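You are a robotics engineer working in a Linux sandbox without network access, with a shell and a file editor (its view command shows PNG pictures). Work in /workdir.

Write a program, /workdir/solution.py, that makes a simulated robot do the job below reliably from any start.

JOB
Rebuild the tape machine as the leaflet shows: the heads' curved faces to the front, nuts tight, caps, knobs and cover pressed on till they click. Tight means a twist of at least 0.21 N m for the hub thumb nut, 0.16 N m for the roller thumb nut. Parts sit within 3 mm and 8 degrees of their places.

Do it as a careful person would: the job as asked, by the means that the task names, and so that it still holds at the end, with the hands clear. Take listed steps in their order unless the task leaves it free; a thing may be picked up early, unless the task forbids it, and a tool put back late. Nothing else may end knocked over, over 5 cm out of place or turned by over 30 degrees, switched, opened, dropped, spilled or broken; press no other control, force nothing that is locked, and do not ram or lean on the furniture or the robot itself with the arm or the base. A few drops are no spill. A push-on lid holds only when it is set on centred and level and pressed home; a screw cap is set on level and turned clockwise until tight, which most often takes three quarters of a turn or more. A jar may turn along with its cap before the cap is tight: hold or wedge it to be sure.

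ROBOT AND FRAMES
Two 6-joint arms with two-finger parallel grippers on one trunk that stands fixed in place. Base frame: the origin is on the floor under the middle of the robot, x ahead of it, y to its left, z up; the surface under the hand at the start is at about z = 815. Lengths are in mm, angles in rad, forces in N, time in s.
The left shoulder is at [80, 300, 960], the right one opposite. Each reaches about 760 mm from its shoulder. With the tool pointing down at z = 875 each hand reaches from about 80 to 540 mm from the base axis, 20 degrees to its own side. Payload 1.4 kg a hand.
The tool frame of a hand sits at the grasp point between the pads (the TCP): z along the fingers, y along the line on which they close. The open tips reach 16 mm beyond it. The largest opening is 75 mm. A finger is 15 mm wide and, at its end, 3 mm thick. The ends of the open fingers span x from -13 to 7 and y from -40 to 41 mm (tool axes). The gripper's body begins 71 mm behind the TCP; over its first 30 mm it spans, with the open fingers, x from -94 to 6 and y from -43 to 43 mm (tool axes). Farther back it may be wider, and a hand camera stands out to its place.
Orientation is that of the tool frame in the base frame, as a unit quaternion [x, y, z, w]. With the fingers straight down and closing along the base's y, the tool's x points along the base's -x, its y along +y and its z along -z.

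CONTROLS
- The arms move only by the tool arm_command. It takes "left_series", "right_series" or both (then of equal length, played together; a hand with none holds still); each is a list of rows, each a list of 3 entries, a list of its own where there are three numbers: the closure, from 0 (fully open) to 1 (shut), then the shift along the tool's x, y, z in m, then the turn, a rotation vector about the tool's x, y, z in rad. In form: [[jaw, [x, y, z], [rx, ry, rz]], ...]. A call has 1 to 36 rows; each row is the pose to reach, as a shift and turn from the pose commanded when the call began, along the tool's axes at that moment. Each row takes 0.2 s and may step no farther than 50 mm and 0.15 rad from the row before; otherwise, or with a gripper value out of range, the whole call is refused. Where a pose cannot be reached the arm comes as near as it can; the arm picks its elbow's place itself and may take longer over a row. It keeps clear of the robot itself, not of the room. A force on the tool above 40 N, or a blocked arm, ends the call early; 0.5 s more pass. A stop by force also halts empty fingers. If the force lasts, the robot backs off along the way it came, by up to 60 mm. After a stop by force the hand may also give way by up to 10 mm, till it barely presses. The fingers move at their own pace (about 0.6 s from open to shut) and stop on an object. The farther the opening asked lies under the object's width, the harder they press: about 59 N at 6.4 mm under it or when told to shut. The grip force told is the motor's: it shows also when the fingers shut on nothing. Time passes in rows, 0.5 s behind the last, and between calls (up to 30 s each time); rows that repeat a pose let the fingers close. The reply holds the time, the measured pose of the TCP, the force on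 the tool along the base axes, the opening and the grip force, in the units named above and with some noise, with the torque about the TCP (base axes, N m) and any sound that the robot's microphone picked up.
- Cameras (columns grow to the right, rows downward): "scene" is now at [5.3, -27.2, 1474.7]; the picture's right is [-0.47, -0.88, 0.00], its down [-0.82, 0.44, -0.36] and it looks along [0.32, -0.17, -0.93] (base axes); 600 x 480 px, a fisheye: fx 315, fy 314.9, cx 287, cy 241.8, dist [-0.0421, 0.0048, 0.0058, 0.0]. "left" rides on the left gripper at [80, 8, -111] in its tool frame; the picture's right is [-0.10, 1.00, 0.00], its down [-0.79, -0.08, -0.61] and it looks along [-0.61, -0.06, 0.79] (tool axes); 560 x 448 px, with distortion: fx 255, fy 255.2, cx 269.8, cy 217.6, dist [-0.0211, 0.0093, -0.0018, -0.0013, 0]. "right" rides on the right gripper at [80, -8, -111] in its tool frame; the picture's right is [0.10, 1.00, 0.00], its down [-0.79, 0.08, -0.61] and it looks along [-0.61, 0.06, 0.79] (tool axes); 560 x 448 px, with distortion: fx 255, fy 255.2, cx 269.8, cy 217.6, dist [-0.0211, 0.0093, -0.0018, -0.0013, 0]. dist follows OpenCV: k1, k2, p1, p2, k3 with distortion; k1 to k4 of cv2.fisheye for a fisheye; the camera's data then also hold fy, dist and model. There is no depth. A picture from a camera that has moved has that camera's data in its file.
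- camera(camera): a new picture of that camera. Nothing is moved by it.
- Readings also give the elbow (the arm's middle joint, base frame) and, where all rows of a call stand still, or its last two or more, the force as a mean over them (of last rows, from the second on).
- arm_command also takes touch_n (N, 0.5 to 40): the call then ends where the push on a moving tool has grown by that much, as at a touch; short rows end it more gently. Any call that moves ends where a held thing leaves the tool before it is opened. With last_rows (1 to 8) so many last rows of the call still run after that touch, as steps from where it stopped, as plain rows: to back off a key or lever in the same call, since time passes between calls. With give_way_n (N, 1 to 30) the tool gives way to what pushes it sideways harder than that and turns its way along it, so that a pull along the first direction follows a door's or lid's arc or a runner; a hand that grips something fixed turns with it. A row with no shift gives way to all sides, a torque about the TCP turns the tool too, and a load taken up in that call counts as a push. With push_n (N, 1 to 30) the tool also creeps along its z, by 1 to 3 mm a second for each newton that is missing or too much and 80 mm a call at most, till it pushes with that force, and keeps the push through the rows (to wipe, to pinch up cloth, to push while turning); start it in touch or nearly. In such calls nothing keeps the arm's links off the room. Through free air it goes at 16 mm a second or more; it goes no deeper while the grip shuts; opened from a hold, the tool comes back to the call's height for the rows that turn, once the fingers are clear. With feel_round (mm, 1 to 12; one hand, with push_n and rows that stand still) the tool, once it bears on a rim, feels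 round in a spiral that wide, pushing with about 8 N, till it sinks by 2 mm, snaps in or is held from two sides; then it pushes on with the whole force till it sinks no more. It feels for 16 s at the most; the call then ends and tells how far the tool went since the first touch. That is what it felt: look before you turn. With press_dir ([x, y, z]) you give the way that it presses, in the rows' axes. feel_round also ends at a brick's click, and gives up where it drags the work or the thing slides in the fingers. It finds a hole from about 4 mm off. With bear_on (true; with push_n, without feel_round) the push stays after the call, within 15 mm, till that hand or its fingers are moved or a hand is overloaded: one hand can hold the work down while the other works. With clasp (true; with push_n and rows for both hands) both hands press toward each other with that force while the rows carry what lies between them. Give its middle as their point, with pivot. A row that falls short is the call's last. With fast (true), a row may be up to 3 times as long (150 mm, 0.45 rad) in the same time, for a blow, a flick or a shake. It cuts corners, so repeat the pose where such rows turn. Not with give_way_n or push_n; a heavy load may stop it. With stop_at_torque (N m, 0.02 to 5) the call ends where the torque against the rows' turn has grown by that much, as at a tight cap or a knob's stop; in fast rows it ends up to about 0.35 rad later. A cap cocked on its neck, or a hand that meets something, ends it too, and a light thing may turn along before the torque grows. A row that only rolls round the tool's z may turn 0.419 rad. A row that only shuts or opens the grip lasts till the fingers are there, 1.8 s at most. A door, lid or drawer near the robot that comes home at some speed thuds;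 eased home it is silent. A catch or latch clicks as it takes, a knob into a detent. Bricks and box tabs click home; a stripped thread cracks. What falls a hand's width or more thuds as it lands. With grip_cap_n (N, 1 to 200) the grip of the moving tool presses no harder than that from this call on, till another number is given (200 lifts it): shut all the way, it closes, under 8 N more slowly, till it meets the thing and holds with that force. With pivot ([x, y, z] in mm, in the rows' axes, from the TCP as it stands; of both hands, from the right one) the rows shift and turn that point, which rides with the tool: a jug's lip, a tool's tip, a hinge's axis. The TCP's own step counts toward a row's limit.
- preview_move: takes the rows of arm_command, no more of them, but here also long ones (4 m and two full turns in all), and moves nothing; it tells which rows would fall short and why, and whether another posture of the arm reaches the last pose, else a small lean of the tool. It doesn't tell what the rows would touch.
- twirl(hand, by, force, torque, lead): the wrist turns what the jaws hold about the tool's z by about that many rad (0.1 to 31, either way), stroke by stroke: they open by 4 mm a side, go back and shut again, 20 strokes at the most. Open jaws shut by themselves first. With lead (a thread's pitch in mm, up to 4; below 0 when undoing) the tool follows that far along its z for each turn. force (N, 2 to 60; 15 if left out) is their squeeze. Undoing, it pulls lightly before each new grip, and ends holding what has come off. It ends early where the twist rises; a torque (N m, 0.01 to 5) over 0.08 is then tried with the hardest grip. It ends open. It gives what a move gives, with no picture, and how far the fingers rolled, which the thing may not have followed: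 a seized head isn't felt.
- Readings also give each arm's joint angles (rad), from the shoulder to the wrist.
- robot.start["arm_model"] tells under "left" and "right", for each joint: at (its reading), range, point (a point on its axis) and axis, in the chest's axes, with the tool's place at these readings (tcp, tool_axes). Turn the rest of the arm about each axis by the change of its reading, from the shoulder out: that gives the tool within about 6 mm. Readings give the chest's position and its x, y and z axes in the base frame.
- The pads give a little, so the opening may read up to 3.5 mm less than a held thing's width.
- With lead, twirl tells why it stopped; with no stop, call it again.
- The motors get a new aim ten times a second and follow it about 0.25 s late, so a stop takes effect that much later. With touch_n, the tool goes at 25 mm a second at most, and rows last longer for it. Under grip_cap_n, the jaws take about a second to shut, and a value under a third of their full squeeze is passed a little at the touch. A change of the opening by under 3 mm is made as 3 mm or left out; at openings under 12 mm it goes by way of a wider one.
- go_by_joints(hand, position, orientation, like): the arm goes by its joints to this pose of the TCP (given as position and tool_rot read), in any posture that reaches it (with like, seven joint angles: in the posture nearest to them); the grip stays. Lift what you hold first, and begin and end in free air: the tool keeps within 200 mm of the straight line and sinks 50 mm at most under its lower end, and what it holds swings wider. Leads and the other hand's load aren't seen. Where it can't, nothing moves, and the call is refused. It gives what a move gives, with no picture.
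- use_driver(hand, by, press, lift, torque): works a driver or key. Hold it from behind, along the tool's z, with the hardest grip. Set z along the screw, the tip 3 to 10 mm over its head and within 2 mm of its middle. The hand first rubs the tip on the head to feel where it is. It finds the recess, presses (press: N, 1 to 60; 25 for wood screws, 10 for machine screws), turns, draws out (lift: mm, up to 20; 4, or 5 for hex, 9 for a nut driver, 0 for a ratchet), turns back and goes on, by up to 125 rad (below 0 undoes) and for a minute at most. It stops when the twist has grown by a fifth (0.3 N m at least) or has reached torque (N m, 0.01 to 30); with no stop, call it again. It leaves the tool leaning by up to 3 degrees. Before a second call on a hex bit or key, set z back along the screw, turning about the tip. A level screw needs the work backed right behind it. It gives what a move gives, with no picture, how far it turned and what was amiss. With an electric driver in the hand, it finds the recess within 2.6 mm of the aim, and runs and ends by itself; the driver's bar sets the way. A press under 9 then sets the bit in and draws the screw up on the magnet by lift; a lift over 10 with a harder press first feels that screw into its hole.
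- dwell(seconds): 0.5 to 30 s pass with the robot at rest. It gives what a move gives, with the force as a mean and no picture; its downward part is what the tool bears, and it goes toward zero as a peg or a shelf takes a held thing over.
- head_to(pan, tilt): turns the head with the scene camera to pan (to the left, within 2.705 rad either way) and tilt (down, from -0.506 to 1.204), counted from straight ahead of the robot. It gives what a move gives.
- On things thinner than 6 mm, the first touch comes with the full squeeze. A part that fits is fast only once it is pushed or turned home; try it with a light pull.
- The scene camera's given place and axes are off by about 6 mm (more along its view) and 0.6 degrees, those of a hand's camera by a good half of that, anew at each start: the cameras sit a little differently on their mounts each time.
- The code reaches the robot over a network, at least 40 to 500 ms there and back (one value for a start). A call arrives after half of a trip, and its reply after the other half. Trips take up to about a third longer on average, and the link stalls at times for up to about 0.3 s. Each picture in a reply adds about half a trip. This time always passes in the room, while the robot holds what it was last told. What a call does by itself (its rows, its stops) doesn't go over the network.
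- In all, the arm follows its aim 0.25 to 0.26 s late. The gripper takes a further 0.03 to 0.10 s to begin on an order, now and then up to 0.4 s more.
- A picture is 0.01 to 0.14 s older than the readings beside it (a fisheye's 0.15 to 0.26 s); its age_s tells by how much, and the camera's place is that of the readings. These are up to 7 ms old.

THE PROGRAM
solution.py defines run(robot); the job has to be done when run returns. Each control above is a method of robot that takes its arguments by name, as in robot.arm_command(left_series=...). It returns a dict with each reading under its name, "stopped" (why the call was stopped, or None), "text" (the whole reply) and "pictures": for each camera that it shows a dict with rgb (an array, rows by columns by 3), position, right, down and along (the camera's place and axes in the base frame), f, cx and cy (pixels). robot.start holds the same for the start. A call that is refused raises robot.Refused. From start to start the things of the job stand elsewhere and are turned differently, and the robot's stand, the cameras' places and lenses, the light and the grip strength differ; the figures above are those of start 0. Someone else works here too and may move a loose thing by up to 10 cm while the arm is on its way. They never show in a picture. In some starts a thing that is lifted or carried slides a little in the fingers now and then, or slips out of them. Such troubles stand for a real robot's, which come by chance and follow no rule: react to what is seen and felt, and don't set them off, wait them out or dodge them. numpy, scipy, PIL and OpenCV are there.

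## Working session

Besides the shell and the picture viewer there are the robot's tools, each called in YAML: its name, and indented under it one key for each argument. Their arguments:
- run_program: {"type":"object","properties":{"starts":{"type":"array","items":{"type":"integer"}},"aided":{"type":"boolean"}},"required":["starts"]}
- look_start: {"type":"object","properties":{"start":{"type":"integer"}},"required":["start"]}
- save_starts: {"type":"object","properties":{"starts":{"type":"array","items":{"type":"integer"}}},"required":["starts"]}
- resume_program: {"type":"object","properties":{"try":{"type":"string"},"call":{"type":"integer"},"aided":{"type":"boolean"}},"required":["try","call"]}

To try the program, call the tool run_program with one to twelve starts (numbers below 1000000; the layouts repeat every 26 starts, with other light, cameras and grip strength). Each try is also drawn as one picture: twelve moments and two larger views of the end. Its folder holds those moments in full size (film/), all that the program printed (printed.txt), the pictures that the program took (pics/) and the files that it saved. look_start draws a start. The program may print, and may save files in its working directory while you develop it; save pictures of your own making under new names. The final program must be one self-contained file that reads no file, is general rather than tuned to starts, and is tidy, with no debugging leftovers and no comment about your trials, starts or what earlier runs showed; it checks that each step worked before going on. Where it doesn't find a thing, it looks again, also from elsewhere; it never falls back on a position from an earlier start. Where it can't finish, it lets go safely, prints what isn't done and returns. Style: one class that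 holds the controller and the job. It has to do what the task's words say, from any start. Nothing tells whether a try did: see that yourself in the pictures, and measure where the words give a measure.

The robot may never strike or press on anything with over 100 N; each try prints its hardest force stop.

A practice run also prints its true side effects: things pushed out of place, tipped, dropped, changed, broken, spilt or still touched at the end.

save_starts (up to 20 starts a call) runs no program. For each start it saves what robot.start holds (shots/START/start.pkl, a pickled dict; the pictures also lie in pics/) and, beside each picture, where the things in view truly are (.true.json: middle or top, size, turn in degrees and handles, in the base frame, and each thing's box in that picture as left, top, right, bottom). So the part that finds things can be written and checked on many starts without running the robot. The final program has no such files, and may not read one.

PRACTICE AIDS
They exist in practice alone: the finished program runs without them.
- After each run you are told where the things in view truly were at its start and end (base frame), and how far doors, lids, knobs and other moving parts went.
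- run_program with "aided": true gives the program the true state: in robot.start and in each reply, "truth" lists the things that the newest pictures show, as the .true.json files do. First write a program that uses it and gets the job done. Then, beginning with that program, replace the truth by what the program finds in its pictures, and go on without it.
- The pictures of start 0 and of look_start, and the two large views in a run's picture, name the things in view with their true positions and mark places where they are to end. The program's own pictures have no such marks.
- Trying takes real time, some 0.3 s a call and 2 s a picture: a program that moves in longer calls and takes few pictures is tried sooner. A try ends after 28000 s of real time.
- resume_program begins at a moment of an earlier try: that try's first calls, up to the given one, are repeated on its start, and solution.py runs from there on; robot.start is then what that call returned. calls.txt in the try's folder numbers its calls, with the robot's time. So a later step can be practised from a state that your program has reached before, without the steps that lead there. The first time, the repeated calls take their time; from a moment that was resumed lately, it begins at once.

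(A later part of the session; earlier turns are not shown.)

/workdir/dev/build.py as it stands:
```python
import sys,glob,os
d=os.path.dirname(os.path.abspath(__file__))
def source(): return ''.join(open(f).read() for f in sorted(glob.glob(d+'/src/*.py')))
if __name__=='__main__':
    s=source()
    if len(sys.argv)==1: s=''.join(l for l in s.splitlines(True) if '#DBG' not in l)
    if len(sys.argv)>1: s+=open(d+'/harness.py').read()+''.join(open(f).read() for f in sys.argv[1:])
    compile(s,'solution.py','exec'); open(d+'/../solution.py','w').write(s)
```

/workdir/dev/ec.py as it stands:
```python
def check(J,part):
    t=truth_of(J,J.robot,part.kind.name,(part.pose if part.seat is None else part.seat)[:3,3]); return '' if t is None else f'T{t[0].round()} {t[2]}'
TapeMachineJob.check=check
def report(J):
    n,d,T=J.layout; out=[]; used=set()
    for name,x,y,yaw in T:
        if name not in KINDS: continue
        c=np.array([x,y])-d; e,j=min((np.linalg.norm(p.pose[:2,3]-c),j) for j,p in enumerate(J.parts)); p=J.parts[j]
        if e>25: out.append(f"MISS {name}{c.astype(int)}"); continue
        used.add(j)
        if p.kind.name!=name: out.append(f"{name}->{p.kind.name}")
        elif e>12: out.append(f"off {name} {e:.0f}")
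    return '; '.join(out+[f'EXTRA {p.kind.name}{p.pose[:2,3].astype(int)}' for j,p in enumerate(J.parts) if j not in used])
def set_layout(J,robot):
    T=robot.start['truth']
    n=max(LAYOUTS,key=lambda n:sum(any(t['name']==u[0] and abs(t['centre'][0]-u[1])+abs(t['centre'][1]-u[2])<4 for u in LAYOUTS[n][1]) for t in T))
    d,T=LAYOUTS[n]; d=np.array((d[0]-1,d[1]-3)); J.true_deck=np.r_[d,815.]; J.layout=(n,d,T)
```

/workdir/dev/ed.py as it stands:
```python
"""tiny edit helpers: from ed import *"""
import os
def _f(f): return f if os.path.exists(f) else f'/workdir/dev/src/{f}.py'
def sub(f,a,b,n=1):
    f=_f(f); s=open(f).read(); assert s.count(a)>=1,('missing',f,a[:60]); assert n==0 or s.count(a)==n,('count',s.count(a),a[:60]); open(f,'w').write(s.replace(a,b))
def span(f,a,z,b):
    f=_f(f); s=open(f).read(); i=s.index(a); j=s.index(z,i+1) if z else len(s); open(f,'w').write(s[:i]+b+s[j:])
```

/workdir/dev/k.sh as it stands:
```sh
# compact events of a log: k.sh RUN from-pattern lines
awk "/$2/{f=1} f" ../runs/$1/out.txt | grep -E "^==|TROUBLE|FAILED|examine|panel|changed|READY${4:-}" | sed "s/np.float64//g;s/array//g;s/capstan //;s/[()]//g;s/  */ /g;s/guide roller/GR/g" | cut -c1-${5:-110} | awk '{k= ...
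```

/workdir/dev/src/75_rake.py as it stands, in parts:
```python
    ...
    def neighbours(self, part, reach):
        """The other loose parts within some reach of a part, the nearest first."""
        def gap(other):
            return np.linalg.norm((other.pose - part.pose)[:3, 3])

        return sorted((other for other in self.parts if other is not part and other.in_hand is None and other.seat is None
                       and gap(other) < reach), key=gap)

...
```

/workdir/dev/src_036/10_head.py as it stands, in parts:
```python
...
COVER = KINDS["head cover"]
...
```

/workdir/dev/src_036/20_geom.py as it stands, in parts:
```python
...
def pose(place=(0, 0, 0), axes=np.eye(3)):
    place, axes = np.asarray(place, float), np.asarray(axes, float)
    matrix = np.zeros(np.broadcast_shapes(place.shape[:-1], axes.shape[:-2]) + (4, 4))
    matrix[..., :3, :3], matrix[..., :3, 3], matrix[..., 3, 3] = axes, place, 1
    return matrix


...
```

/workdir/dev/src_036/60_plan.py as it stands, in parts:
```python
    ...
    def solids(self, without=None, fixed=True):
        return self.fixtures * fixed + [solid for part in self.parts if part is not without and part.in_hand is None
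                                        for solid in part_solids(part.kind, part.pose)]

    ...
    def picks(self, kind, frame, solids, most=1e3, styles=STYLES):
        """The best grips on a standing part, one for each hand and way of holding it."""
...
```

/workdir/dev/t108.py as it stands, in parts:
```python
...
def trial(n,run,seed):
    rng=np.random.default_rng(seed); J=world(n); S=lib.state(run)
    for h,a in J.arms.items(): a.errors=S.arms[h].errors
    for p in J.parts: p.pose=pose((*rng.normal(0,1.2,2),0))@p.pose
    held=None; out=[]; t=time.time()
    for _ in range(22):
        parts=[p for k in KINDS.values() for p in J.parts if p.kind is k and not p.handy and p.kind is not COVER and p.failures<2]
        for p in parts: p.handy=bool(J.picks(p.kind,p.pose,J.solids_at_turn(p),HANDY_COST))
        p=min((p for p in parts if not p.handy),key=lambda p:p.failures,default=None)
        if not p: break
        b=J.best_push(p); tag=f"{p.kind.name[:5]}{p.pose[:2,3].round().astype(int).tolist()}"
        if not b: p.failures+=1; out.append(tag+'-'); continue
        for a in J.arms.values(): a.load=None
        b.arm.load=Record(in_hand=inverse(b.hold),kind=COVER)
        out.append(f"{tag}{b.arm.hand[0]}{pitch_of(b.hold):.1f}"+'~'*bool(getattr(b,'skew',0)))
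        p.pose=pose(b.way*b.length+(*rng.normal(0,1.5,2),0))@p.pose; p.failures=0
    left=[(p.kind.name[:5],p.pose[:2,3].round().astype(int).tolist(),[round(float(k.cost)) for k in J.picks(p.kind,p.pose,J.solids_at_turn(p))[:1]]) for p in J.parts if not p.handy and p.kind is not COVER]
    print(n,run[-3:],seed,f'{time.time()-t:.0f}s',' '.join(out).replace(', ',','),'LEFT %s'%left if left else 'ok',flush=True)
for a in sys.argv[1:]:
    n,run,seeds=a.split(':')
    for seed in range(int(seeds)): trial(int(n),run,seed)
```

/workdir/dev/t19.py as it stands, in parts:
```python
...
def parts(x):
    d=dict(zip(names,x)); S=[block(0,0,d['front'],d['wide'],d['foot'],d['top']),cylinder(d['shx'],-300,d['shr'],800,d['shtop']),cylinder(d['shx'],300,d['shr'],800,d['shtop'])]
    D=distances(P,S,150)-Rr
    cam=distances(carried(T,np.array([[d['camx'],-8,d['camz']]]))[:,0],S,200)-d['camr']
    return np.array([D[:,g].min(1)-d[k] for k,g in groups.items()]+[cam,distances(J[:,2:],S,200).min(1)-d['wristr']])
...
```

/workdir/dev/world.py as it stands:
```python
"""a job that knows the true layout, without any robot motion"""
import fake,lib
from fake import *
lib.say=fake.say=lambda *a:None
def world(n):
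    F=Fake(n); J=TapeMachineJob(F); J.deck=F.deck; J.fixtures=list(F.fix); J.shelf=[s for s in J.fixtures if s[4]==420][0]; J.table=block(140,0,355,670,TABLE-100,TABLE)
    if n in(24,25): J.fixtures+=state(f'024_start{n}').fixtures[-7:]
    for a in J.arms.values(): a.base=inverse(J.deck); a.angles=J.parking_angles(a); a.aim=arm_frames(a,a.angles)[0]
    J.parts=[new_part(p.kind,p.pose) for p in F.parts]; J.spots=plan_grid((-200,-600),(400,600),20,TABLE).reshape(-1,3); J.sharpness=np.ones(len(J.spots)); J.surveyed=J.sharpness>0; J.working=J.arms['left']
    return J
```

```bash
cd /workdir/dev; export OMP_NUM_THREADS=1; cat > /tmp/e.py <<'E'
from ed import *
sub('t108.py',"and p.failures<2]","and p.failures<4]")
sub('t108.py',"for _ in range(22):","for _ in range(30):")
sub('t108.py',"        if not b: p.failures+=1; out.append(tag+'-'); continue\n","""        if not b:
            p.failures+=1; out.append(tag+'-')
            if p.failures>1:
                for o in J.neighbours(p,135):
                    if o.kind is not COVER and J.picks(o.kind,o.pose,J.solids(without=o),14):
                        J.parts.remove(o); out.append('<'+o.kind.name[:5]+str(o.pose[:2,3].round().astype(int).tolist())+'>')
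                        for a in J.arms.values(): a.load=None
                        break
                else: p.failures+=1
            continue
""")
E
PYTHONPATH=.:$PYTHONPATH python3 /tmp/e.py; (python3 t108.py 19:036_start219:3  &  python3 t108.py 9:036_start217:3; wait) 2>&1 | cut -c1-400
```

```text
9 217 0 31s guide[147,30]r-0.6 guide[156,3]- reel [166,-46]r-1.0 reel [180,-162]r-1.0 reel [176,-175]- guide[156,3]l-0.6 guide[174,136]l-0.6 reel [176,-175]- <guide[206,-218]> reel [176,-175]r-0.6 ok
19 219 0 34s pinch[151,61]l-0.6 pinch[170,-71]l-0.6 pinch[168,-98]- reel [179,-155]l-1.0 reel [173,159]l-1.0 pinch[168,-98]l-1.0 pinch[170,-171]l-1.0 pinch[167,-182]- pinch[167,-182]- <reel [141,-250]> pinch[167,-182]l-0.6 ok
9 217 1 27s guide[147,28]l-0.6 guide[148,73]l-0.6 guide[157,29]l-1.0 guide[175,161]l-1.0 reel [167,-45]r-1.0 reel [182,-165]r-1.0 reel [176,-177]- reel [176,-177]- <guide[203,-218]> reel [176,-177]r-0.6 ok
19 219 1 32s pinch[151,59]l-0.6 pinch[169,-75]l-0.6 pinch[167,-106]- reel [181,-154]l-1.0 reel [173,160]l-1.0 pinch[167,-106]l-1.0 pinch[167,-181]- pinch[167,-181]- <reel [141,-253]> pinch[167,-181]l-0.6 ok
9 217 2 25s guide[148,31]l-0.6 guide[154,90]l-0.6 reel [166,-46]r-1.0 reel [181,-166]r-1.0 reel [174,-179]- reel [174,-179]- <guide[204,-218]> reel [174,-179]r-0.6 ok
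19 219 2 32s pinch[152,62]l-0.6 pinch[168,-72]l-0.6 pinch[168,-100]- reel [182,-154]l-1.0 reel [174,159]l-1.0 pinch[168,-100]l-1.0 pinch[168,-173]- pinch[168,-173]- <reel [141,-252]> pinch[168,-173]l-0.6 ok
```

```bash
cd /workdir/dev; export OMP_NUM_THREADS=1; (python3 t108.py 5:036_start213:3 1:036_start218:2 17:036_start225:2 6:036_start214:1 25:031_start103:1 &  python3 t108.py 23:031_start79:2 10:036_start218:1 11:036_start219:2 2:036_start236:1 21:031_start99:2; wait) 2>&1 | cut -c1-330; cat e8.py
```

```text
5 213 0 33s guide[140,3]l-0.6 guide[152,-84]l-0.6 ok
23 t79 0 47s capst[-85,205]- guide[270,328]l-0.6 reel [188,17]l-1.0 reel [186,154]l-1.0 capst[-85,205]- <hub a[-152,180]> capst[-85,205]- <playb[-60,283]> capst[-85,205]- <recor[-152,270]> LEFT [('capst', [-85, 205], [10])]
5 213 1 29s guide[140,1]l-0.6 guide[151,-88]l-0.6 ok
5 213 2 29s guide[140,4]l-0.6 guide[150,-86]l-0.6 ok
23 t79 1 46s capst[-85,203]- guide[272,329]l-0.6 reel [185,17]l-1.0 reel [184,151]l-1.0 capst[-85,203]- <hub a[-153,178]> capst[-85,203]- <playb[-59,283]> capst[-85,203]- <recor[-152,272]> LEFT [('capst', [-85, 203], [])]
1 218 0 26s reel [181,90]r-1.0 hub a[179,-47]r-1.0 hub a[177,-179]r-1.0 hub t[140,-212]r-1.0 ok
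10 218 0 30s guide[-146,-14]l-0.6 guide[-145,-147]l-0.6 ok
1 218 1 27s reel [178,90]r-0.6 hub a[180,-45]r-1.0 hub a[179,-181]r-1.0 hub t[141,-212]r-1.0 ok
11 219 0 22s pinch[174,-57]r-0.6 reel [184,57]r-0.6 ok
17 225 0 21s reel [181,130]l-0.6 ok
11 219 1 24s pinch[174,-59]r-0.6 reel [184,58]r-0.6 ok
17 225 1 20s reel [181,131]l-0.6 ok
6 214 0 23s recor[-154,169]l-1.4 ok
2 236 0 47s capst[-156,140]r-1.2 capst[-154,232]- capst[-154,232]- <guide[-142,258]> ok
25 103 0 34s pinch[-142,14]l-0.6 pinch[-141,-119]l-0.6 capst[-182,140]l-1.4 ok
21 t99 0 49s capst[-132,30]l-0.6 capst[-130,167]- capst[-130,167]- <playb[-103,219]> capst[-130,167]- LEFT [('capst', [-130, 167], [14])]
21 t99 1 45s capst[-131,30]- capst[-131,30]- capst[-131,30]- LEFT [('capst', [-131, 30], [13])]
def experiment(robot):
    global print,LIMIT
    real=print; print=lambda *a:None; LIMIT=2600
    J=TapeMachineJob(robot); set_layout(J,robot); J.get_ready(); J.clear_awkward_parts(); dump(J,'ready'); say('READY',robot.t,J.layout[0],report(J)); bad=[]
    for name,places,height in LEAFLET_STEPS:
        if any(places==b or name=='head cover' and abs(b[0][0]+43)<1 for b in bad): continue
        try: J.do_step(name,places,height)
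        except Exception as e:
            say('FAILED',name,e if isinstance(e,Trouble) else traceback.format_exc()); real('FAILED',name,str(e)[:60]); bad.append(places)
            with suppress(Exception): J.recover(None)
    for a in J.arms.values(): J.park(a)
    J.look_with_head(np.arctan2(*J.deck[1::-1,3]),1.0); say('END',robot.t)
```

```bash
cd /workdir/dev; export OMP_NUM_THREADS=1; python3 build.py aid.py ec.py e8.py && python3 -c "import ast;ast.parse(open('../solution.py').read())" && rm -rf src_037 && cp -r src src_037; du -sh ../runs; df -h /workdir | tail -1
```

```text
5.6G	../runs
/dev/vda        252G  7.8G   74G  10% /
```

```bash
cd /workdir; ls runs | awk -F_ '{print $1}' | uniq -c | tail -3; tail -12 solution.py | cut -c1-120; ls dev | grep src_
```

```text
     12 034
      9 035
     12 036
def experiment(robot):
    global print,LIMIT
    real=print; print=lambda *a:None; LIMIT=2600
    J=TapeMachineJob(robot); set_layout(J,robot); J.get_ready(); J.clear_awkward_parts(); dump(J,'ready'); say('READY',r
    for name,places,height in LEAFLET_STEPS:
        if any(places==b or name=='head cover' and abs(b[0][0]+43)<1 for b in bad): continue
        try: J.do_step(name,places,height)
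        except Exception as e:
            say('FAILED',name,e if isinstance(e,Trouble) else traceback.format_exc()); real('FAILED',name,str(e)[:60]); 
            with suppress(Exception): J.recover(None)
    for a in J.arms.values(): J.park(a)
    J.look_with_head(np.arctan2(*J.deck[1::-1,3]),1.0); say('END',robot.t)
src_023
src_024
src_025
src_026
src_027
src_028
src_029
src_029b
src_030
src_031
src_033
src_034
src_036
src_037
src_v1
```

run_program:
  starts: [239,243,253,257,235,255,251,240,244,259,245,158]
  aided: true

```text
start 239: the program ran to its end; ended at 1790 s after 602 calls; force stops 0; side effects: none; picture: runs/037_start239/film.png
truly, at the start (base frame, mm): reel table middle [568.0, 401.0, 747.0], turned -30.0 degrees; hub adaptor middle [268.0, 631.0, 753.0], turned 153.0 degrees; guide roller middle [471.0, 645.0, 750.0], turned -2.0 degrees; reel table middle [548.0, -230.0, 747.0], turned 47.0 degrees; hub adaptor middle [270.0, 50.0, 753.0], turned 11.0 degrees; erase head middle [358.0, 484.0, 751.0], turned -103.0 degrees; record head middle [246.0, 303.0, 751.0], turned -150.0 degrees; playback head middle [308.0, 390.0, 751.0], turned -105.0 degrees; capstan sleeve middle [290.0, 560.0, 752.0], turned -124.0 degrees; pinch roller middle [446.0, -302.0, 750.0], turned 168.0 degrees; hub thumb nut middle [456.0, 393.0, 748.0], turned -100.0 degrees; roller cap middle [544.0, 481.0, 747.0], turned -94.0 degrees; level knob middle [422.0, 544.0, 750.0], turned -30.0 degrees; hub thumb nut middle [515.0, -105.0, 748.0], turned -83.0 degrees; roller cap middle [445.0, -228.0, 747.0], turned 136.0 degrees; level knob middle [370.0, -246.0, 750.0], turned -73.0 degrees
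truly, at the end (base frame, mm): reel table middle [480.0, 287.0, 822.0], turned -60.0 degrees; hub adaptor middle [480.0, 287.0, 842.0], turned 94.0 degrees; guide roller middle [380.0, 327.0, 825.0], turned -40.0 degrees; reel table middle [480.0, 57.0, 822.0], turned 85.0 degrees; hub adaptor middle [480.0, 57.0, 842.0], turned -123.0 degrees; guide roller middle [380.0, 17.0, 825.0], turned -141.0 degrees; capstan sleeve middle [397.0, 84.0, 827.0], turned 170.0 degrees; pinch roller middle [359.0, 78.0, 825.0], turned -140.0 degrees; hub thumb nut middle [480.0, 287.0, 863.0], turned 68.0 degrees; roller cap middle [380.0, 327.0, 843.0], turned -109.0 degrees; level knob middle [327.0, 297.0, 827.0], turned -68.0 degrees; hub thumb nut middle [480.0, 57.0, 863.0], turned -74.0 degrees; roller cap middle [380.0, 17.0, 843.0], turned 166.0 degrees; level knob middle [327.0, 242.0, 827.0], turned -28.0 degrees; head cover middle [385.0, 172.0, 832.0], turned -90.0 degrees; roller thumb nut middle [359.0, 78.0, 843.0], turned -90.0 degrees

start 243: the program ran to its end; ended at 1975 s after 767 calls; force stops 0; side effects: none; picture: runs/037_start243/film.png
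truly, at the start (base frame, mm): reel table middle [492.0, 503.0, 747.0], turned -26.0 degrees; hub adaptor middle [635.0, 248.0, 753.0], turned 143.0 degrees; hub adaptor middle [419.0, -561.0, 753.0], turned 176.0 degrees; guide roller middle [729.0, -244.0, 750.0], turned 28.0 degrees; erase head middle [533.0, 321.0, 751.0], turned 77.0 degrees; record head middle [379.0, 218.0, 751.0], turned -71.0 degrees; playback head middle [446.0, 206.0, 751.0], turned -69.0 degrees; capstan sleeve middle [367.0, 136.0, 752.0], turned -43.0 degrees; pinch roller middle [581.0, -488.0, 750.0], turned -163.0 degrees; hub thumb nut middle [433.0, 273.0, 748.0], turned 122.0 degrees; roller cap middle [633.0, 372.0, 747.0], turned -165.0 degrees; level knob middle [385.0, 363.0, 750.0], turned -148.0 degrees; hub thumb nut middle [471.0, -271.0, 748.0], turned 29.0 degrees; roller cap middle [539.0, -350.0, 747.0], turned 90.0 degrees; level knob middle [461.0, -408.0, 750.0], turned -70.0 degrees; head cover middle [397.0, -384.0, 757.0], turned -90.0 degrees
truly, at the end (base frame, mm): reel table middle [580.0, 87.0, 822.0], turned -71.0 degrees; hub adaptor middle [580.0, 87.0, 842.0], turned 127.0 degrees; guide roller middle [480.0, 127.0, 825.0], turned -152.0 degrees; reel table middle [580.0, -143.0, 822.0], turned 87.0 degrees; hub adaptor middle [580.0, -143.0, 842.0], turned -132.0 degrees; guide roller middle [480.0, -183.0, 825.0], turned 40.0 degrees; capstan sleeve middle [497.0, -116.0, 827.0], turned -28.0 degrees; pinch roller middle [459.0, -123.0, 825.0], turned -126.0 degrees; hub thumb nut middle [580.0, 87.0, 863.0], turned 95.0 degrees; roller cap middle [480.0, 127.0, 843.0], turned 166.0 degrees; level knob middle [427.0, 97.0, 827.0], turned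 173.0 degrees; hub thumb nut middle [580.0, -143.0, 863.0], turned -27.0 degrees; roller cap middle [480.0, -183.0, 843.0], turned 113.0 degrees; level knob middle [427.0, 42.0, 827.0], turned -11.0 degrees; head cover middle [485.0, -28.0, 832.0], turned 90.0 degrees; roller thumb nut middle [459.0, -122.0, 843.0], turned 9.0 degrees
truly, parts that move: tape machine deck rewind key slides from 0 (shut) to 2 (open) mm: -0 at the start, -0 to -0 on the way, -0 at the end; tape machine deck play key slides from 0 (shut) to 2 (open) mm: -0 at the start, -0 to -0 on the way, -0 at the end; tape machine deck stop key slides from 0 (shut) to 2 (open) mm: -0 at the start, -0 to -0 on the way, -0 at the end

start 253: the program ran to its end; ended at 2272 s after 799 calls; force stops 0; side effects: none; picture: runs/037_start253/film.png
truly, at the start (base frame, mm): reel table middle [648.0, 383.0, 747.0], turned -49.0 degrees; hub adaptor middle [492.0, 577.0, 753.0], turned 0.0 degrees; guide roller middle [417.0, 688.0, 750.0], turned 16.0 degrees; reel table middle [655.0, 70.0, 747.0], turned 64.0 degrees; hub adaptor middle [315.0, 98.0, 753.0], turned -153.0 degrees; guide roller middle [334.0, -174.0, 750.0], turned 141.0 degrees; erase head middle [422.0, 534.0, 751.0], turned -116.0 degrees; record head middle [319.0, 529.0, 751.0], turned -75.0 degrees; playback head middle [348.0, 461.0, 751.0], turned 159.0 degrees; capstan sleeve middle [304.0, 617.0, 752.0], turned 147.0 degrees; hub thumb nut middle [570.0, 461.0, 748.0], turned -115.0 degrees; roller cap middle [583.0, 543.0, 747.0], turned -125.0 degrees; level knob middle [364.0, 581.0, 750.0], turned -71.0 degrees; hub thumb nut middle [584.0, -75.0, 748.0], turned -125.0 degrees; roller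 cap middle [570.0, -147.0, 747.0], turned -53.0 degrees; level knob middle [430.0, -175.0, 750.0], turned -92.0 degrees
truly, at the end (base frame, mm): reel table middle [531.0, 337.0, 822.0], turned -67.0 degrees; hub adaptor middle [530.0, 337.0, 842.0], turned -42.0 degrees; guide roller middle [430.0, 377.0, 825.0], turned -22.0 degrees; reel table middle [530.0, 107.0, 822.0], turned 80.0 degrees; hub adaptor middle [530.0, 107.0, 842.0], turned -176.0 degrees; guide roller middle [430.0, 67.0, 825.0], turned 161.0 degrees; capstan sleeve middle [447.0, 134.0, 827.0], turned 73.0 degrees; pinch roller middle [409.0, 128.0, 825.0], turned 48.0 degrees; hub thumb nut middle [530.0, 337.0, 863.0], turned 12.0 degrees; roller cap middle [430.0, 377.0, 843.0], turned -141.0 degrees; level knob middle [377.0, 347.0, 827.0], turned -100.0 degrees; hub thumb nut middle [530.0, 107.0, 863.0], turned -138.0 degrees; roller cap middle [430.0, 67.0, 843.0], turned -25.0 degrees; level knob middle [377.0, 292.0, 827.0], turned -39.0 degrees; head cover middle [435.0, 222.0, 832.0], turned -90.0 degrees; roller thumb nut middle [409.0, 128.0, 843.0], turned -65.0 degrees
truly, parts that move: tape machine deck rewind key slides from 0 (shut) to 2 (open) mm: -0 at the start, -0 to -0 on the way, -0 at the end; tape machine deck play key slides from 0 (shut) to 2 (open) mm: -0 at the start, -0 to -0 on the way, -0 at the end; tape machine deck record key slides from 0 (shut) to 2 (open) mm: -0 at the start, -0 to -0 on the way, -0 at the end; tape machine deck stop key slides from 0 (shut) to 2 (open) mm: -0 at the start, -0 to -0 on the way, -0 at the end

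start 257: the program ran to its end; ended at 1524 s after 563 calls; force stops 0; side effects: none; picture: runs/037_start257/film.png
truly, at the start (base frame, mm): reel table middle [364.0, 139.0, 747.0], turned 111.0 degrees; hub adaptor middle [372.0, 255.0, 753.0], turned -168.0 degrees; guide roller middle [796.0, 403.0, 750.0], turned -179.0 degrees; reel table middle [711.0, 91.0, 747.0], turned 130.0 degrees; hub adaptor middle [385.0, -363.0, 753.0], turned -63.0 degrees; guide roller middle [549.0, -385.0, 750.0], turned -14.0 degrees; erase head middle [359.0, 395.0, 751.0], turned -86.0 degrees; record head middle [374.0, 346.0, 751.0], turned -106.0 degrees; playback head middle [466.0, 358.0, 751.0], turned -71.0 degrees; pinch roller middle [709.0, -417.0, 750.0], turned 149.0 degrees; hub thumb nut middle [545.0, 390.0, 748.0], turned -63.0 degrees; level knob middle [422.0, 469.0, 750.0], turned -15.0 degrees; hub thumb nut middle [634.0, -197.0, 748.0], turned -118.0 degrees; roller cap middle [510.0, -307.0, 747.0], turned 19.0 degrees; level knob middle [556.0, -242.0, 750.0], turned -84.0 degrees; head cover middle [399.0, -259.0, 757.0], turned -91.0 degrees
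truly, at the end (base frame, mm): reel table middle [580.0, -43.0, 822.0], turned 119.0 degrees; hub adaptor middle [580.0, 187.0, 842.0], turned -175.0 degrees; guide roller middle [480.0, 227.0, 825.0], turned 156.0 degrees; reel table middle [580.0, 187.0, 822.0], turned 107.0 degrees; hub adaptor middle [580.0, -43.0, 842.0], turned -33.0 degrees; guide roller middle [480.0, -83.0, 825.0], turned 17.0 degrees; capstan sleeve middle [497.0, -16.0, 827.0], turned 179.0 degrees; pinch roller middle [459.0, -22.0, 825.0], turned 171.0 degrees; hub thumb nut middle [580.0, 187.0, 863.0], turned -104.0 degrees; roller cap middle [480.0, 227.0, 843.0], turned -170.0 degrees; level knob middle [427.0, 197.0, 827.0], turned -51.0 degrees; hub thumb nut middle [580.0, -43.0, 863.0], turned -118.0 degrees; roller cap middle [480.0, -83.0, 843.0], turned 40.0 degrees; level knob middle [427.0, 142.0, 827.0], turned -39.0 degrees; head cover middle [485.0, 72.0, 832.0], turned -90.0 degrees; roller thumb nut middle [459.0, -22.0, 843.0], turned 41.0 degrees

start 235: the program ran to its end; ended at 1643 s after 613 calls; force stops 0; side effects: none; picture: runs/037_start235/film.png
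truly, at the start (base frame, mm): reel table middle [314.0, 97.0, 747.0], turned 26.0 degrees; hub adaptor middle [698.0, 139.0, 753.0], turned -23.0 degrees; guide roller middle [342.0, -13.0, 750.0], turned -95.0 degrees; reel table middle [654.0, -186.0, 747.0], turned -106.0 degrees; hub adaptor middle [655.0, -320.0, 753.0], turned -74.0 degrees; guide roller middle [329.0, -713.0, 750.0], turned -53.0 degrees; erase head middle [414.0, 71.0, 751.0], turned -78.0 degrees; record head middle [300.0, -80.0, 751.0], turned -91.0 degrees; playback head middle [542.0, -44.0, 751.0], turned -84.0 degrees; capstan sleeve middle [533.0, 237.0, 752.0], turned 85.0 degrees; pinch roller middle [429.0, -526.0, 750.0], turned -41.0 degrees; hub thumb nut middle [418.0, -56.0, 748.0], turned -118.0 degrees; roller cap middle [521.0, 141.0, 747.0], turned -51.0 degrees; level knob middle [448.0, 167.0, 750.0], turned -7.0 degrees; hub thumb nut middle [616.0, -487.0, 748.0], turned -78.0 degrees; level knob middle [346.0, -655.0, 750.0], turned 81.0 degrees
truly, at the end (base frame, mm): reel table middle [530.0, -163.0, 822.0], turned -11.0 degrees; hub adaptor middle [530.0, -164.0, 842.0], turned -65.0 degrees; guide roller middle [430.0, -123.0, 825.0], turned -120.0 degrees; reel table middle [530.0, -394.0, 822.0], turned -140.0 degrees; hub adaptor middle [530.0, -393.0, 842.0], turned -83.0 degrees; guide roller middle [430.0, -434.0, 825.0], turned -33.0 degrees; erase head middle [432.0, -244.0, 831.0], turned -90.0 degrees; pinch roller middle [409.0, -372.0, 825.0], turned 79.0 degrees; hub thumb nut middle [530.0, -163.0, 863.0], turned -94.0 degrees; roller cap middle [430.0, -123.0, 843.0], turned -81.0 degrees; level knob middle [377.0, -153.0, 827.0], turned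 -38.0 degrees; hub thumb nut middle [530.0, -393.0, 863.0], turned -55.0 degrees; roller cap middle [430.0, -433.0, 843.0], turned 176.0 degrees; level knob middle [377.0, -208.0, 827.0], turned 157.0 degrees; head cover middle [435.0, -278.0, 832.0], turned -90.0 degrees; roller thumb nut middle [409.0, -372.0, 843.0], turned -44.0 degrees
truly, parts that move: tape machine deck rewind key slides from 0 (shut) to 2 (open) mm: -0 at the start, -0 to -0 on the way, -0 at the end

start 255: the program ran to its end; ended at 1312 s after 487 calls; force stops 0; side effects: none; picture: runs/037_start255/film.png
truly, at the start (base frame, mm): reel table middle [504.0, 239.0, 747.0], turned 118.0 degrees; hub adaptor middle [287.0, 164.0, 753.0], turned 31.0 degrees; guide roller middle [480.0, 12.0, 750.0], turned -44.0 degrees; reel table middle [606.0, -545.0, 747.0], turned 113.0 degrees; guide roller middle [309.0, -602.0, 750.0], turned -58.0 degrees; erase head middle [306.0, 90.0, 751.0], turned 155.0 degrees; record head middle [422.0, 106.0, 751.0], turned -106.0 degrees; playback head middle [323.0, -5.0, 751.0], turned -88.0 degrees; capstan sleeve middle [294.0, -195.0, 752.0], turned 80.0 degrees; pinch roller middle [389.0, -479.0, 750.0], turned -113.0 degrees; hub thumb nut middle [600.0, -59.0, 748.0], turned 82.0 degrees; roller cap middle [420.0, 235.0, 747.0], turned -72.0 degrees; level knob middle [389.0, 180.0, 750.0], turned -107.0 degrees; hub thumb nut middle [519.0, -477.0, 748.0], turned -109.0 degrees; roller cap middle [346.0, -689.0, 747.0], turned -118.0 degrees; level knob middle [277.0, -661.0, 750.0], turned 98.0 degrees
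truly, at the end (base frame, mm): reel table middle [480.0, -113.0, 822.0], turned 88.0 degrees; hub adaptor middle [480.0, -113.0, 842.0], turned -7.0 degrees; guide roller middle [380.0, -73.0, 825.0], turned -7.0 degrees; reel table middle [479.0, -343.0, 822.0], turned 135.0 degrees; hub adaptor middle [480.0, -343.0, 842.0], turned -108.0 degrees; guide roller middle [380.0, -383.0, 825.0], turned -21.0 degrees; erase head middle [382.0, -194.0, 831.0], turned -90.0 degrees; pinch roller middle [359.0, -322.0, 825.0], turned -88.0 degrees; hub thumb nut middle [480.0, -113.0, 863.0], turned 77.0 degrees; roller cap middle [380.0, -73.0, 843.0], turned -109.0 degrees; level knob middle [327.0, -103.0, 827.0], turned -144.0 degrees; hub thumb nut middle [480.0, -343.0, 863.0], turned -72.0 degrees; roller cap middle [380.0, -383.0, 843.0], turned -73.0 degrees; level knob middle [327.0, -158.0, 827.0], turned -165.0 degrees; head cover middle [385.0, -228.0, 832.0], turned 90.0 degrees; roller thumb nut middle [359.0, -322.0, 843.0], turned -80.0 degrees

start 251: the program ran to its end; ended at 1560 s after 599 calls; force stops 0; side effects: none; picture: runs/037_start251/film.png
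truly, at the start (base frame, mm): reel table middle [656.0, 255.0, 747.0], turned -16.0 degrees; hub adaptor middle [343.0, 573.0, 753.0], turned 75.0 degrees; guide roller middle [469.0, 640.0, 750.0], turned -107.0 degrees; reel table middle [615.0, -159.0, 747.0], turned 132.0 degrees; hub adaptor middle [347.0, -389.0, 753.0], turned 112.0 degrees; guide roller middle [656.0, -279.0, 750.0], turned 16.0 degrees; erase head middle [352.0, 446.0, 751.0], turned 14.0 degrees; record head middle [428.0, 465.0, 751.0], turned -109.0 degrees; playback head middle [400.0, 396.0, 751.0], turned -110.0 degrees; capstan sleeve middle [311.0, 325.0, 752.0], turned 117.0 degrees; pinch roller middle [591.0, -332.0, 750.0], turned -114.0 degrees; hub thumb nut middle [508.0, 406.0, 748.0], turned -72.0 degrees; roller cap middle [404.0, 522.0, 747.0], turned -79.0 degrees; level knob middle [307.0, 496.0, 750.0], turned -118.0 degrees; hub thumb nut middle [419.0, -158.0, 748.0], turned -90.0 degrees; roller cap middle [437.0, -268.0, 747.0], turned -107.0 degrees
truly, at the end (base frame, mm): reel table middle [530.0, 237.0, 822.0], turned -50.0 degrees; hub adaptor middle [531.0, 237.0, 842.0], turned 22.0 degrees; guide roller middle [430.0, 277.0, 825.0], turned -147.0 degrees; reel table middle [530.0, 7.0, 822.0], turned 147.0 degrees; hub adaptor middle [530.0, 6.0, 842.0], turned 158.0 degrees; guide roller middle [430.0, -33.0, 825.0], turned 53.0 degrees; capstan sleeve middle [447.0, 34.0, 827.0], turned 125.0 degrees; pinch roller middle [409.0, 28.0, 825.0], turned -69.0 degrees; hub thumb nut middle [530.0, 237.0, 863.0], turned -96.0 degrees; roller cap middle [430.0, 277.0, 843.0], turned -117.0 degrees; level knob middle [377.0, 247.0, 827.0], turned -164.0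 degrees; hub thumb nut middle [530.0, 7.0, 863.0], turned -96.0 degrees; roller cap middle [430.0, -33.0, 843.0], turned -76.0 degrees; level knob middle [377.0, 192.0, 827.0], turned 4.0 degrees; head cover middle [435.0, 122.0, 832.0], turned -90.0 degrees; roller thumb nut middle [409.0, 28.0, 843.0], turned -50.0 degrees

start 240: the program ran to its end; ended at 1419 s after 541 calls; force stops 0; side effects: none; picture: runs/037_start240/film.png
truly, at the start (base frame, mm): reel table middle [382.0, 550.0, 747.0], turned 102.0 degrees; hub adaptor middle [491.0, 333.0, 753.0], turned 11.0 degrees; guide roller middle [473.0, 419.0, 750.0], turned 137.0 degrees; reel table middle [227.0, -393.0, 747.0], turned -157.0 degrees; hub adaptor middle [582.0, -369.0, 753.0], turned -22.0 degrees; guide roller middle [562.0, -289.0, 750.0], turned 170.0 degrees; erase head middle [252.0, 345.0, 751.0], turned -102.0 degrees; record head middle [222.0, 195.0, 751.0], turned -98.0 degrees; playback head middle [250.0, 265.0, 751.0], turned -75.0 degrees; capstan sleeve middle [528.0, 270.0, 752.0], turned 118.0 degrees; hub thumb nut middle [337.0, 254.0, 748.0], turned -69.0 degrees; roller cap middle [419.0, 325.0, 747.0], turned 8.0 degrees; level knob middle [288.0, 422.0, 750.0], turned -66.0 degrees; hub thumb nut middle [288.0, -238.0, 748.0], turned -2.0 degrees; roller cap middle [301.0, -339.0, 747.0], turned -101.0 degrees; level knob middle [371.0, -313.0, 750.0], turned 39.0 degrees
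truly, at the end (base frame, mm): reel table middle [430.0, 137.0, 822.0], turned 32.0 degrees; hub adaptor middle [430.0, 137.0, 842.0], turned -20.0 degrees; guide roller middle [330.0, 177.0, 825.0], turned 91.0 degrees; reel table middle [430.0, -93.0, 822.0], turned -165.0 degrees; hub adaptor middle [430.0, -93.0, 842.0], turned 15.0 degrees; guide roller middle [330.0, -133.0, 825.0], turned -161.0 degrees; erase head middle [332.0, 56.0, 831.0], turned -90.0 degrees; pinch roller middle [309.0, -72.0, 825.0], turned 18.0 degrees; hub thumb nut middle [430.0, 137.0, 863.0], turned 153.0 degrees; roller cap middle [330.0, 177.0, 843.0], turned -22.0 degrees; level knob middle [277.0, 147.0, 827.0], turned -135.0 degrees; hub thumb nut middle [430.0, -93.0, 863.0], turned 15.0 degrees; roller cap middle [330.0, -133.0, 843.0], turned -64.0 degrees; level knob middle [277.0, 92.0, 827.0], turned 98.0 degrees; head cover middle [335.0, 22.0, 832.0], turned 90.0 degrees; roller thumb nut middle [309.0, -72.0, 843.0], turned -64.0 degrees

start 244: the program ran to its end; ended at 1946 s after 696 calls; force stops 0; side effects: tm record head on the floor; picture: runs/037_start244/film.png
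truly, at the start (base frame, mm): reel table middle [476.0, 362.0, 747.0], turned 176.0 degrees; hub adaptor middle [502.0, 479.0, 753.0], turned 61.0 degrees; guide roller middle [320.0, 586.0, 750.0], turned -69.0 degrees; reel table middle [516.0, -295.0, 747.0], turned 92.0 degrees; hub adaptor middle [486.0, -182.0, 753.0], turned -170.0 degrees; guide roller middle [230.0, 61.0, 750.0], turned -57.0 degrees; erase head middle [300.0, 423.0, 751.0], turned -89.0 degrees; record head middle [231.0, 379.0, 751.0], turned -96.0 degrees; playback head middle [284.0, 353.0, 751.0], turned -56.0 degrees; capstan sleeve middle [374.0, 300.0, 752.0], turned -120.0 degrees; pinch roller middle [324.0, -402.0, 750.0], turned 70.0 degrees; hub thumb nut middle [331.0, 291.0, 748.0], turned -93.0 degrees; roller cap middle [413.0, 492.0, 747.0], turned 66.0 degrees; level knob middle [235.0, 459.0, 750.0], turned 169.0 degrees; hub thumb nut middle [370.0, -154.0, 748.0], turned -104.0 degrees; roller cap middle [476.0, -354.0, 747.0], turned -87.0 degrees
truly, at the end (base frame, mm): reel table middle [430.0, 187.0, 822.0], turned 169.0 degrees; hub adaptor middle [430.0, 186.0, 842.0], turned 24.0 degrees; guide roller middle [330.0, 227.0, 825.0], turned -137.0 degrees; reel table middle [430.0, -43.0, 822.0], turned 127.0 degrees; hub adaptor middle [430.0, -43.0, 842.0], turned -96.0 degrees; guide roller middle [329.0, -83.0, 825.0], turned 53.0 degrees; erase head middle [332.0, 106.0, 831.0], turned -90.0 degrees; playback head middle [333.0, 38.0, 831.0], turned -90.0 degrees; capstan sleeve middle [347.0, -16.0, 827.0], turned 180.0 degrees; pinch roller middle [309.0, -22.0, 825.0], turned 129.0 degrees; hub thumb nut middle [430.0, 187.0, 863.0], turned -120.0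 degrees; roller cap middle [330.0, 227.0, 843.0], turned 21.0 degrees; level knob middle [277.0, 197.0, 827.0], turned 86.0 degrees; hub thumb nut middle [430.0, -43.0, 863.0], turned 73.0 degrees; roller cap middle [330.0, -83.0, 843.0], turned -41.0 degrees; level knob middle [277.0, 142.0, 827.0], turned 51.0 degrees
FAILED record head no record head was found

start 259: the program ran to its end; ended at 1546 s after 586 calls; force stops 0; side effects: none; picture: runs/037_start259/film.png
truly, at the start (base frame, mm): reel table middle [528.0, 603.0, 747.0], turned 18.0 degrees; hub adaptor middle [548.0, 348.0, 753.0], turned 19.0 degrees; guide roller middle [427.0, 414.0, 750.0], turned -126.0 degrees; reel table middle [544.0, -129.0, 747.0], turned -85.0 degrees; hub adaptor middle [601.0, -337.0, 753.0], turned 65.0 degrees; guide roller middle [380.0, -370.0, 750.0], turned -46.0 degrees; erase head middle [356.0, 489.0, 751.0], turned -57.0 degrees; record head middle [245.0, 438.0, 751.0], turned 150.0 degrees; playback head middle [415.0, 338.0, 751.0], turned -76.0 degrees; capstan sleeve middle [193.0, 264.0, 752.0], turned 79.0 degrees; pinch roller middle [233.0, 137.0, 750.0], turned -156.0 degrees; hub thumb nut middle [366.0, 375.0, 748.0], turned -107.0 degrees; roller cap middle [487.0, 485.0, 747.0], turned -92.0 degrees; level knob middle [425.0, 551.0, 750.0], turned -76.0 degrees; hub thumb nut middle [410.0, -179.0, 748.0], turned -105.0 degrees; roller cap middle [490.0, -263.0, 747.0], turned -49.0 degrees
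truly, at the end (base frame, mm): reel table middle [430.0, 237.0, 822.0], turned -25.0 degrees; hub adaptor middle [430.0, 237.0, 842.0], turned -25.0 degrees; guide roller middle [330.0, 277.0, 825.0], turned -149.0 degrees; reel table middle [430.0, 7.0, 822.0], turned -58.0 degrees; hub adaptor middle [430.0, 7.0, 842.0], turned 129.0 degrees; guide roller middle [330.0, -33.0, 825.0], turned 4.0 degrees; capstan sleeve middle [347.0, 34.0, 827.0], turned 12.0 degrees; pinch roller middle [309.0, 28.0, 825.0], turned -128.0 degrees; hub thumb nut middle [430.0, 237.0, 863.0], turned -164.0 degrees; roller cap middle [330.0, 277.0, 843.0], turned -123.0 degrees; level knob middle [277.0, 247.0, 827.0], turned -120.0 degrees; hub thumb nut middle [430.0, 7.0, 863.0], turned -93.0 degrees; roller cap middle [330.0, -33.0, 843.0], turned -12.0 degrees; level knob middle [277.0, 192.0, 827.0], turned -83.0 degrees; head cover middle [335.0, 122.0, 832.0], turned 90.0 degrees; roller thumb nut middle [309.0, 28.0, 843.0], turned 70.0 degrees

start 245: the program ran to its end; ended at 1499 s after 563 calls; force stops 0; side effects: none; picture: runs/037_start245/film.png
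truly, at the start (base frame, mm): reel table middle [609.0, 82.0, 747.0], turned -127.0 degrees; hub adaptor middle [507.0, 495.0, 753.0], turned 86.0 degrees; guide roller middle [615.0, 236.0, 750.0], turned 136.0 degrees; reel table middle [565.0, -336.0, 747.0], turned -137.0 degrees; hub adaptor middle [525.0, -466.0, 753.0], turned 99.0 degrees; guide roller middle [394.0, -468.0, 750.0], turned 0.0 degrees; erase head middle [305.0, 238.0, 751.0], turned -79.0 degrees; record head middle [394.0, 335.0, 751.0], turned -41.0 degrees; playback head middle [238.0, 250.0, 751.0], turned -89.0 degrees; capstan sleeve middle [329.0, 380.0, 752.0], turned 131.0 degrees; pinch roller middle [599.0, -34.0, 750.0], turned 171.0 degrees; hub thumb nut middle [360.0, 253.0, 748.0], turned -102.0 degrees; roller cap middle [517.0, 382.0, 747.0], turned -116.0 degrees; level knob middle [349.0, 302.0, 750.0], turned -85.0 degrees; hub thumb nut middle [420.0, -243.0, 748.0], turned -75.0 degrees; roller cap middle [377.0, -383.0, 747.0], turned 165.0 degrees
truly, at the end (base frame, mm): reel table middle [480.0, 137.0, 822.0], turned -144.0 degrees; hub adaptor middle [480.0, 137.0, 842.0], turned 34.0 degrees; guide roller middle [381.0, 177.0, 825.0], turned 68.0 degrees; reel table middle [480.0, -93.0, 822.0], turned -108.0 degrees; hub adaptor middle [480.0, -93.0, 842.0], turned 144.0 degrees; guide roller middle [380.0, -133.0, 825.0], turned 52.0 degrees; capstan sleeve middle [397.0, -66.0, 827.0], turned 93.0 degrees; pinch roller middle [359.0, -72.0, 825.0], turned -161.0 degrees; hub thumb nut middle [480.0, 137.0, 863.0], turned -100.0 degrees; roller cap middle [380.0, 177.0, 843.0], turned -146.0 degrees; level knob middle [327.0, 147.0, 827.0], turned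 -115.0 degrees; hub thumb nut middle [480.0, -93.0, 863.0], turned -69.0 degrees; roller cap middle [380.0, -133.0, 843.0], turned -158.0 degrees; level knob middle [327.0, 92.0, 827.0], turned 158.0 degrees; head cover middle [385.0, 22.0, 832.0], turned 90.0 degrees; roller thumb nut middle [359.0, -72.0, 843.0], turned 9.0 degrees

start 158: the program ran to its end; ended at 1422 s after 514 calls; force stops 0; side effects: none; picture: runs/037_start158/film.png
truly, at the start (base frame, mm): reel table middle [512.0, -80.0, 747.0], turned 25.0 degrees; hub adaptor middle [409.0, 302.0, 753.0], turned 154.0 degrees; guide roller middle [184.0, 133.0, 750.0], turned 154.0 degrees; reel table middle [513.0, -222.0, 747.0], turned 64.0 degrees; hub adaptor middle [439.0, -400.0, 753.0], turned 98.0 degrees; guide roller middle [520.0, -556.0, 750.0], turned 4.0 degrees; erase head middle [206.0, 190.0, 751.0], turned -122.0 degrees; record head middle [261.0, 203.0, 751.0], turned -64.0 degrees; playback head middle [294.0, 93.0, 751.0], turned -122.0 degrees; capstan sleeve middle [169.0, 14.0, 752.0], turned -9.0 degrees; hub thumb nut middle [415.0, 149.0, 748.0], turned -79.0 degrees; roller cap middle [281.0, 298.0, 747.0], turned -102.0 degrees; level knob middle [193.0, 236.0, 750.0], turned 103.0 degrees; hub thumb nut middle [296.0, -446.0, 748.0], turned -86.0 degrees; roller cap middle [381.0, -536.0, 747.0], turned -86.0 degrees; level knob middle [375.0, -396.0, 750.0], turned -98.0 degrees
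truly, at the end (base frame, mm): reel table middle [380.0, -13.0, 822.0], turned 70.0 degrees; hub adaptor middle [380.0, -13.0, 842.0], turned 109.0 degrees; guide roller middle [280.0, 27.0, 825.0], turned 102.0 degrees; reel table middle [380.0, -243.0, 822.0], turned 63.0 degrees; hub adaptor middle [380.0, -243.0, 842.0], turned 127.0 degrees; guide roller middle [280.0, -283.0, 825.0], turned 42.0 degrees; pinch roller middle [259.0, -223.0, 825.0], turned 68.0 degrees; hub thumb nut middle [380.0, -13.0, 863.0], turned -110.0 degrees; roller cap middle [280.0, 27.0, 843.0], turned -157.0 degrees; level knob middle [227.0, -3.0, 827.0], turned 103.0 degrees; hub thumb nut middle [380.0, -243.0, 863.0], turned -44.0 degrees; roller cap middle [280.0, -283.0, 843.0], turned -41.0 degrees; level knob middle [227.0, -58.0, 827.0], turned -21.0 degrees; head cover middle [285.0, -128.0, 832.0], turned 90.0 degrees; roller thumb nut middle [259.0, -222.0, 843.0], turned -161.0 degrees; tape machine deck record key middle [199.0, -269.0, 785.0], slid to -0.0 (shut 0.0, open 2.0)
truly, parts that move: tape machine deck record key slides from 0 (shut) to 2 (open) mm: -0 at the start, -0 to -0 on the way, -0 at the end
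```

```bash
cd /workdir/dev; ./k.sh 037_start244 '' 30 '' 150; grep -n "record head" ../runs/037_start244/out.txt | head -8 | cut -c1-200
```

```text
== aside head cover 93.3 30 [-160. -326.] 'right', 6.6, 7.4, [ -60., -380., -75.]
== push GR 137.5 40 [-146. -11.] 'right', -1.45, False, [ 0., -1.], 135, 83, 6.9, [-0.11, -0. , 0.99]
== rake right 137.5 40 [ -58. -382. -75.] 0.958468389017491
== push GR 165.8 46 [-146. -11.] 'right', -1.45, False, [ 0., -1.], 135, 129, 6.9, [-0.11, -0. , 0.99]
== regrip head cover right 165.8 46 -1 0.95 0.12 0.0 [ 10. -150. 0.] 0.857938690974234
== push GR 186.9 54 [-146. -11.] 'right', -1.46, True, [ 0., -1.], 135, 184, 6.9, [-0.11, 0. , 0.99]
== push GR 219.2 67 [-143. -147.] 'right', -1.44, True, [ 0., -1.], 135.0, 66, 6.1, [ 0. , -0.12, 0.99]
== regrip head cover right 259.6 82 -1.0 0.14 0.98 0.0 [ 90. -150. 0.] 0.904923147428746
READY 292.4 10 MISS GR[-144 -11]; MISS head cover[-160 -326]; EXTRA GR[-144 -284]; EXTRA head cover[ -80 -339]
== erase head 292.4 95 [-76. 349.] True 'left', 0.0, 0.1, 'pitch', 0.0, ''
 changed erase head [-76. 349.]
== erase head 300.2 98 [-144. 340.] True 'left', 4.0, 4.2, 'pitch', -0.4, ''
== record head 329.0 111 [-139. 308.] True 'left', 5.8, 5.9, 'pitch', -0.3, ''
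 changed record head [-130. 285.]
== record head 337.3 114 [-130. 285.] True 'left', 2.3, 3.0, 'pitch', 0.5, ''
 TROUBLE 359.0 stopped in row 10 left hand: the held thing left the tool; the commanded pose is now the measured one
FAILED record head no record head was found
== playback head 762.8 252 [-91. 287.] True 'left', 0.0, 0.1, 'pitch', 0.0, ''
== pinch roller 788.2 265 [ -49. -475.] True 'right', 0.2, 1.0, 'pitch', 0.0, ''
== sleeve 819.3 279 [ 4. 229.] True 'left', 0.2, 0.3, 'pitch', -0.1, ''
== roller thumb nut 850.5 293 [ -65. -264.] True 'right', 0.0, 0.0, 'pitch', 0.0, ''
== GR 1005.6 336 [-53. 517.] True 'left', 0.2, 1.0, 'pitch', 0.0, ''
== GR 1036.0 350 [-142. -283.] True 'right', 0.4, 1.2, 'pitch', -0.1, ''
== roller cap 1069.2 365 [ 100. -424.] True 'right', 0.2, 0.2, 'pitch', 0.0, ''
== roller cap 1100.5 382 [ 38. 420.] True 'left', 0.2, 0.2, 'pitch', 0.0, ''
== reel table 1137.0 400 [102. 291.] True 'left', 0.2, 1.0, 'pitch', 0.0, ''
== reel table 1171.2 417 [ 141. -367.] True 'right', 0.2, 1.1, 'pitch', 0.1, ''
 TROUBLE 1192.2 stopped in row 8 right hand: the held thing left the tool; the commanded pose is now the measured one
 examine 438 True reel table [0 0 1] [ 138. -368. -75.] 0.0 123 154 T[2. 0. 0.] 0
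 examine 440 True reel table [0 0 1] [ 139. -369. -75.] 0.0 123 153 T[1. 1. 0.] 0
73:== record head  329.0 111 [-139.  308.] True ('left', np.float64(5.8), np.float64(5.9), 'pitch', np.float64(-0.3), '')
75:  changed record head [-130.  285.]
76:== record head  337.3 114 [-130.  285.] True ('left', np.float64(2.3), np.float64(3.0), 'pitch', np.float64(0.5), '')
84:  search ['record head'] 0 8991
85:  search ['record head'] 1 5418
86:  search ['record head'] 2 3757
87:  search ['record head'] 3 2541
88:  search ['record head'] 4 2071
```

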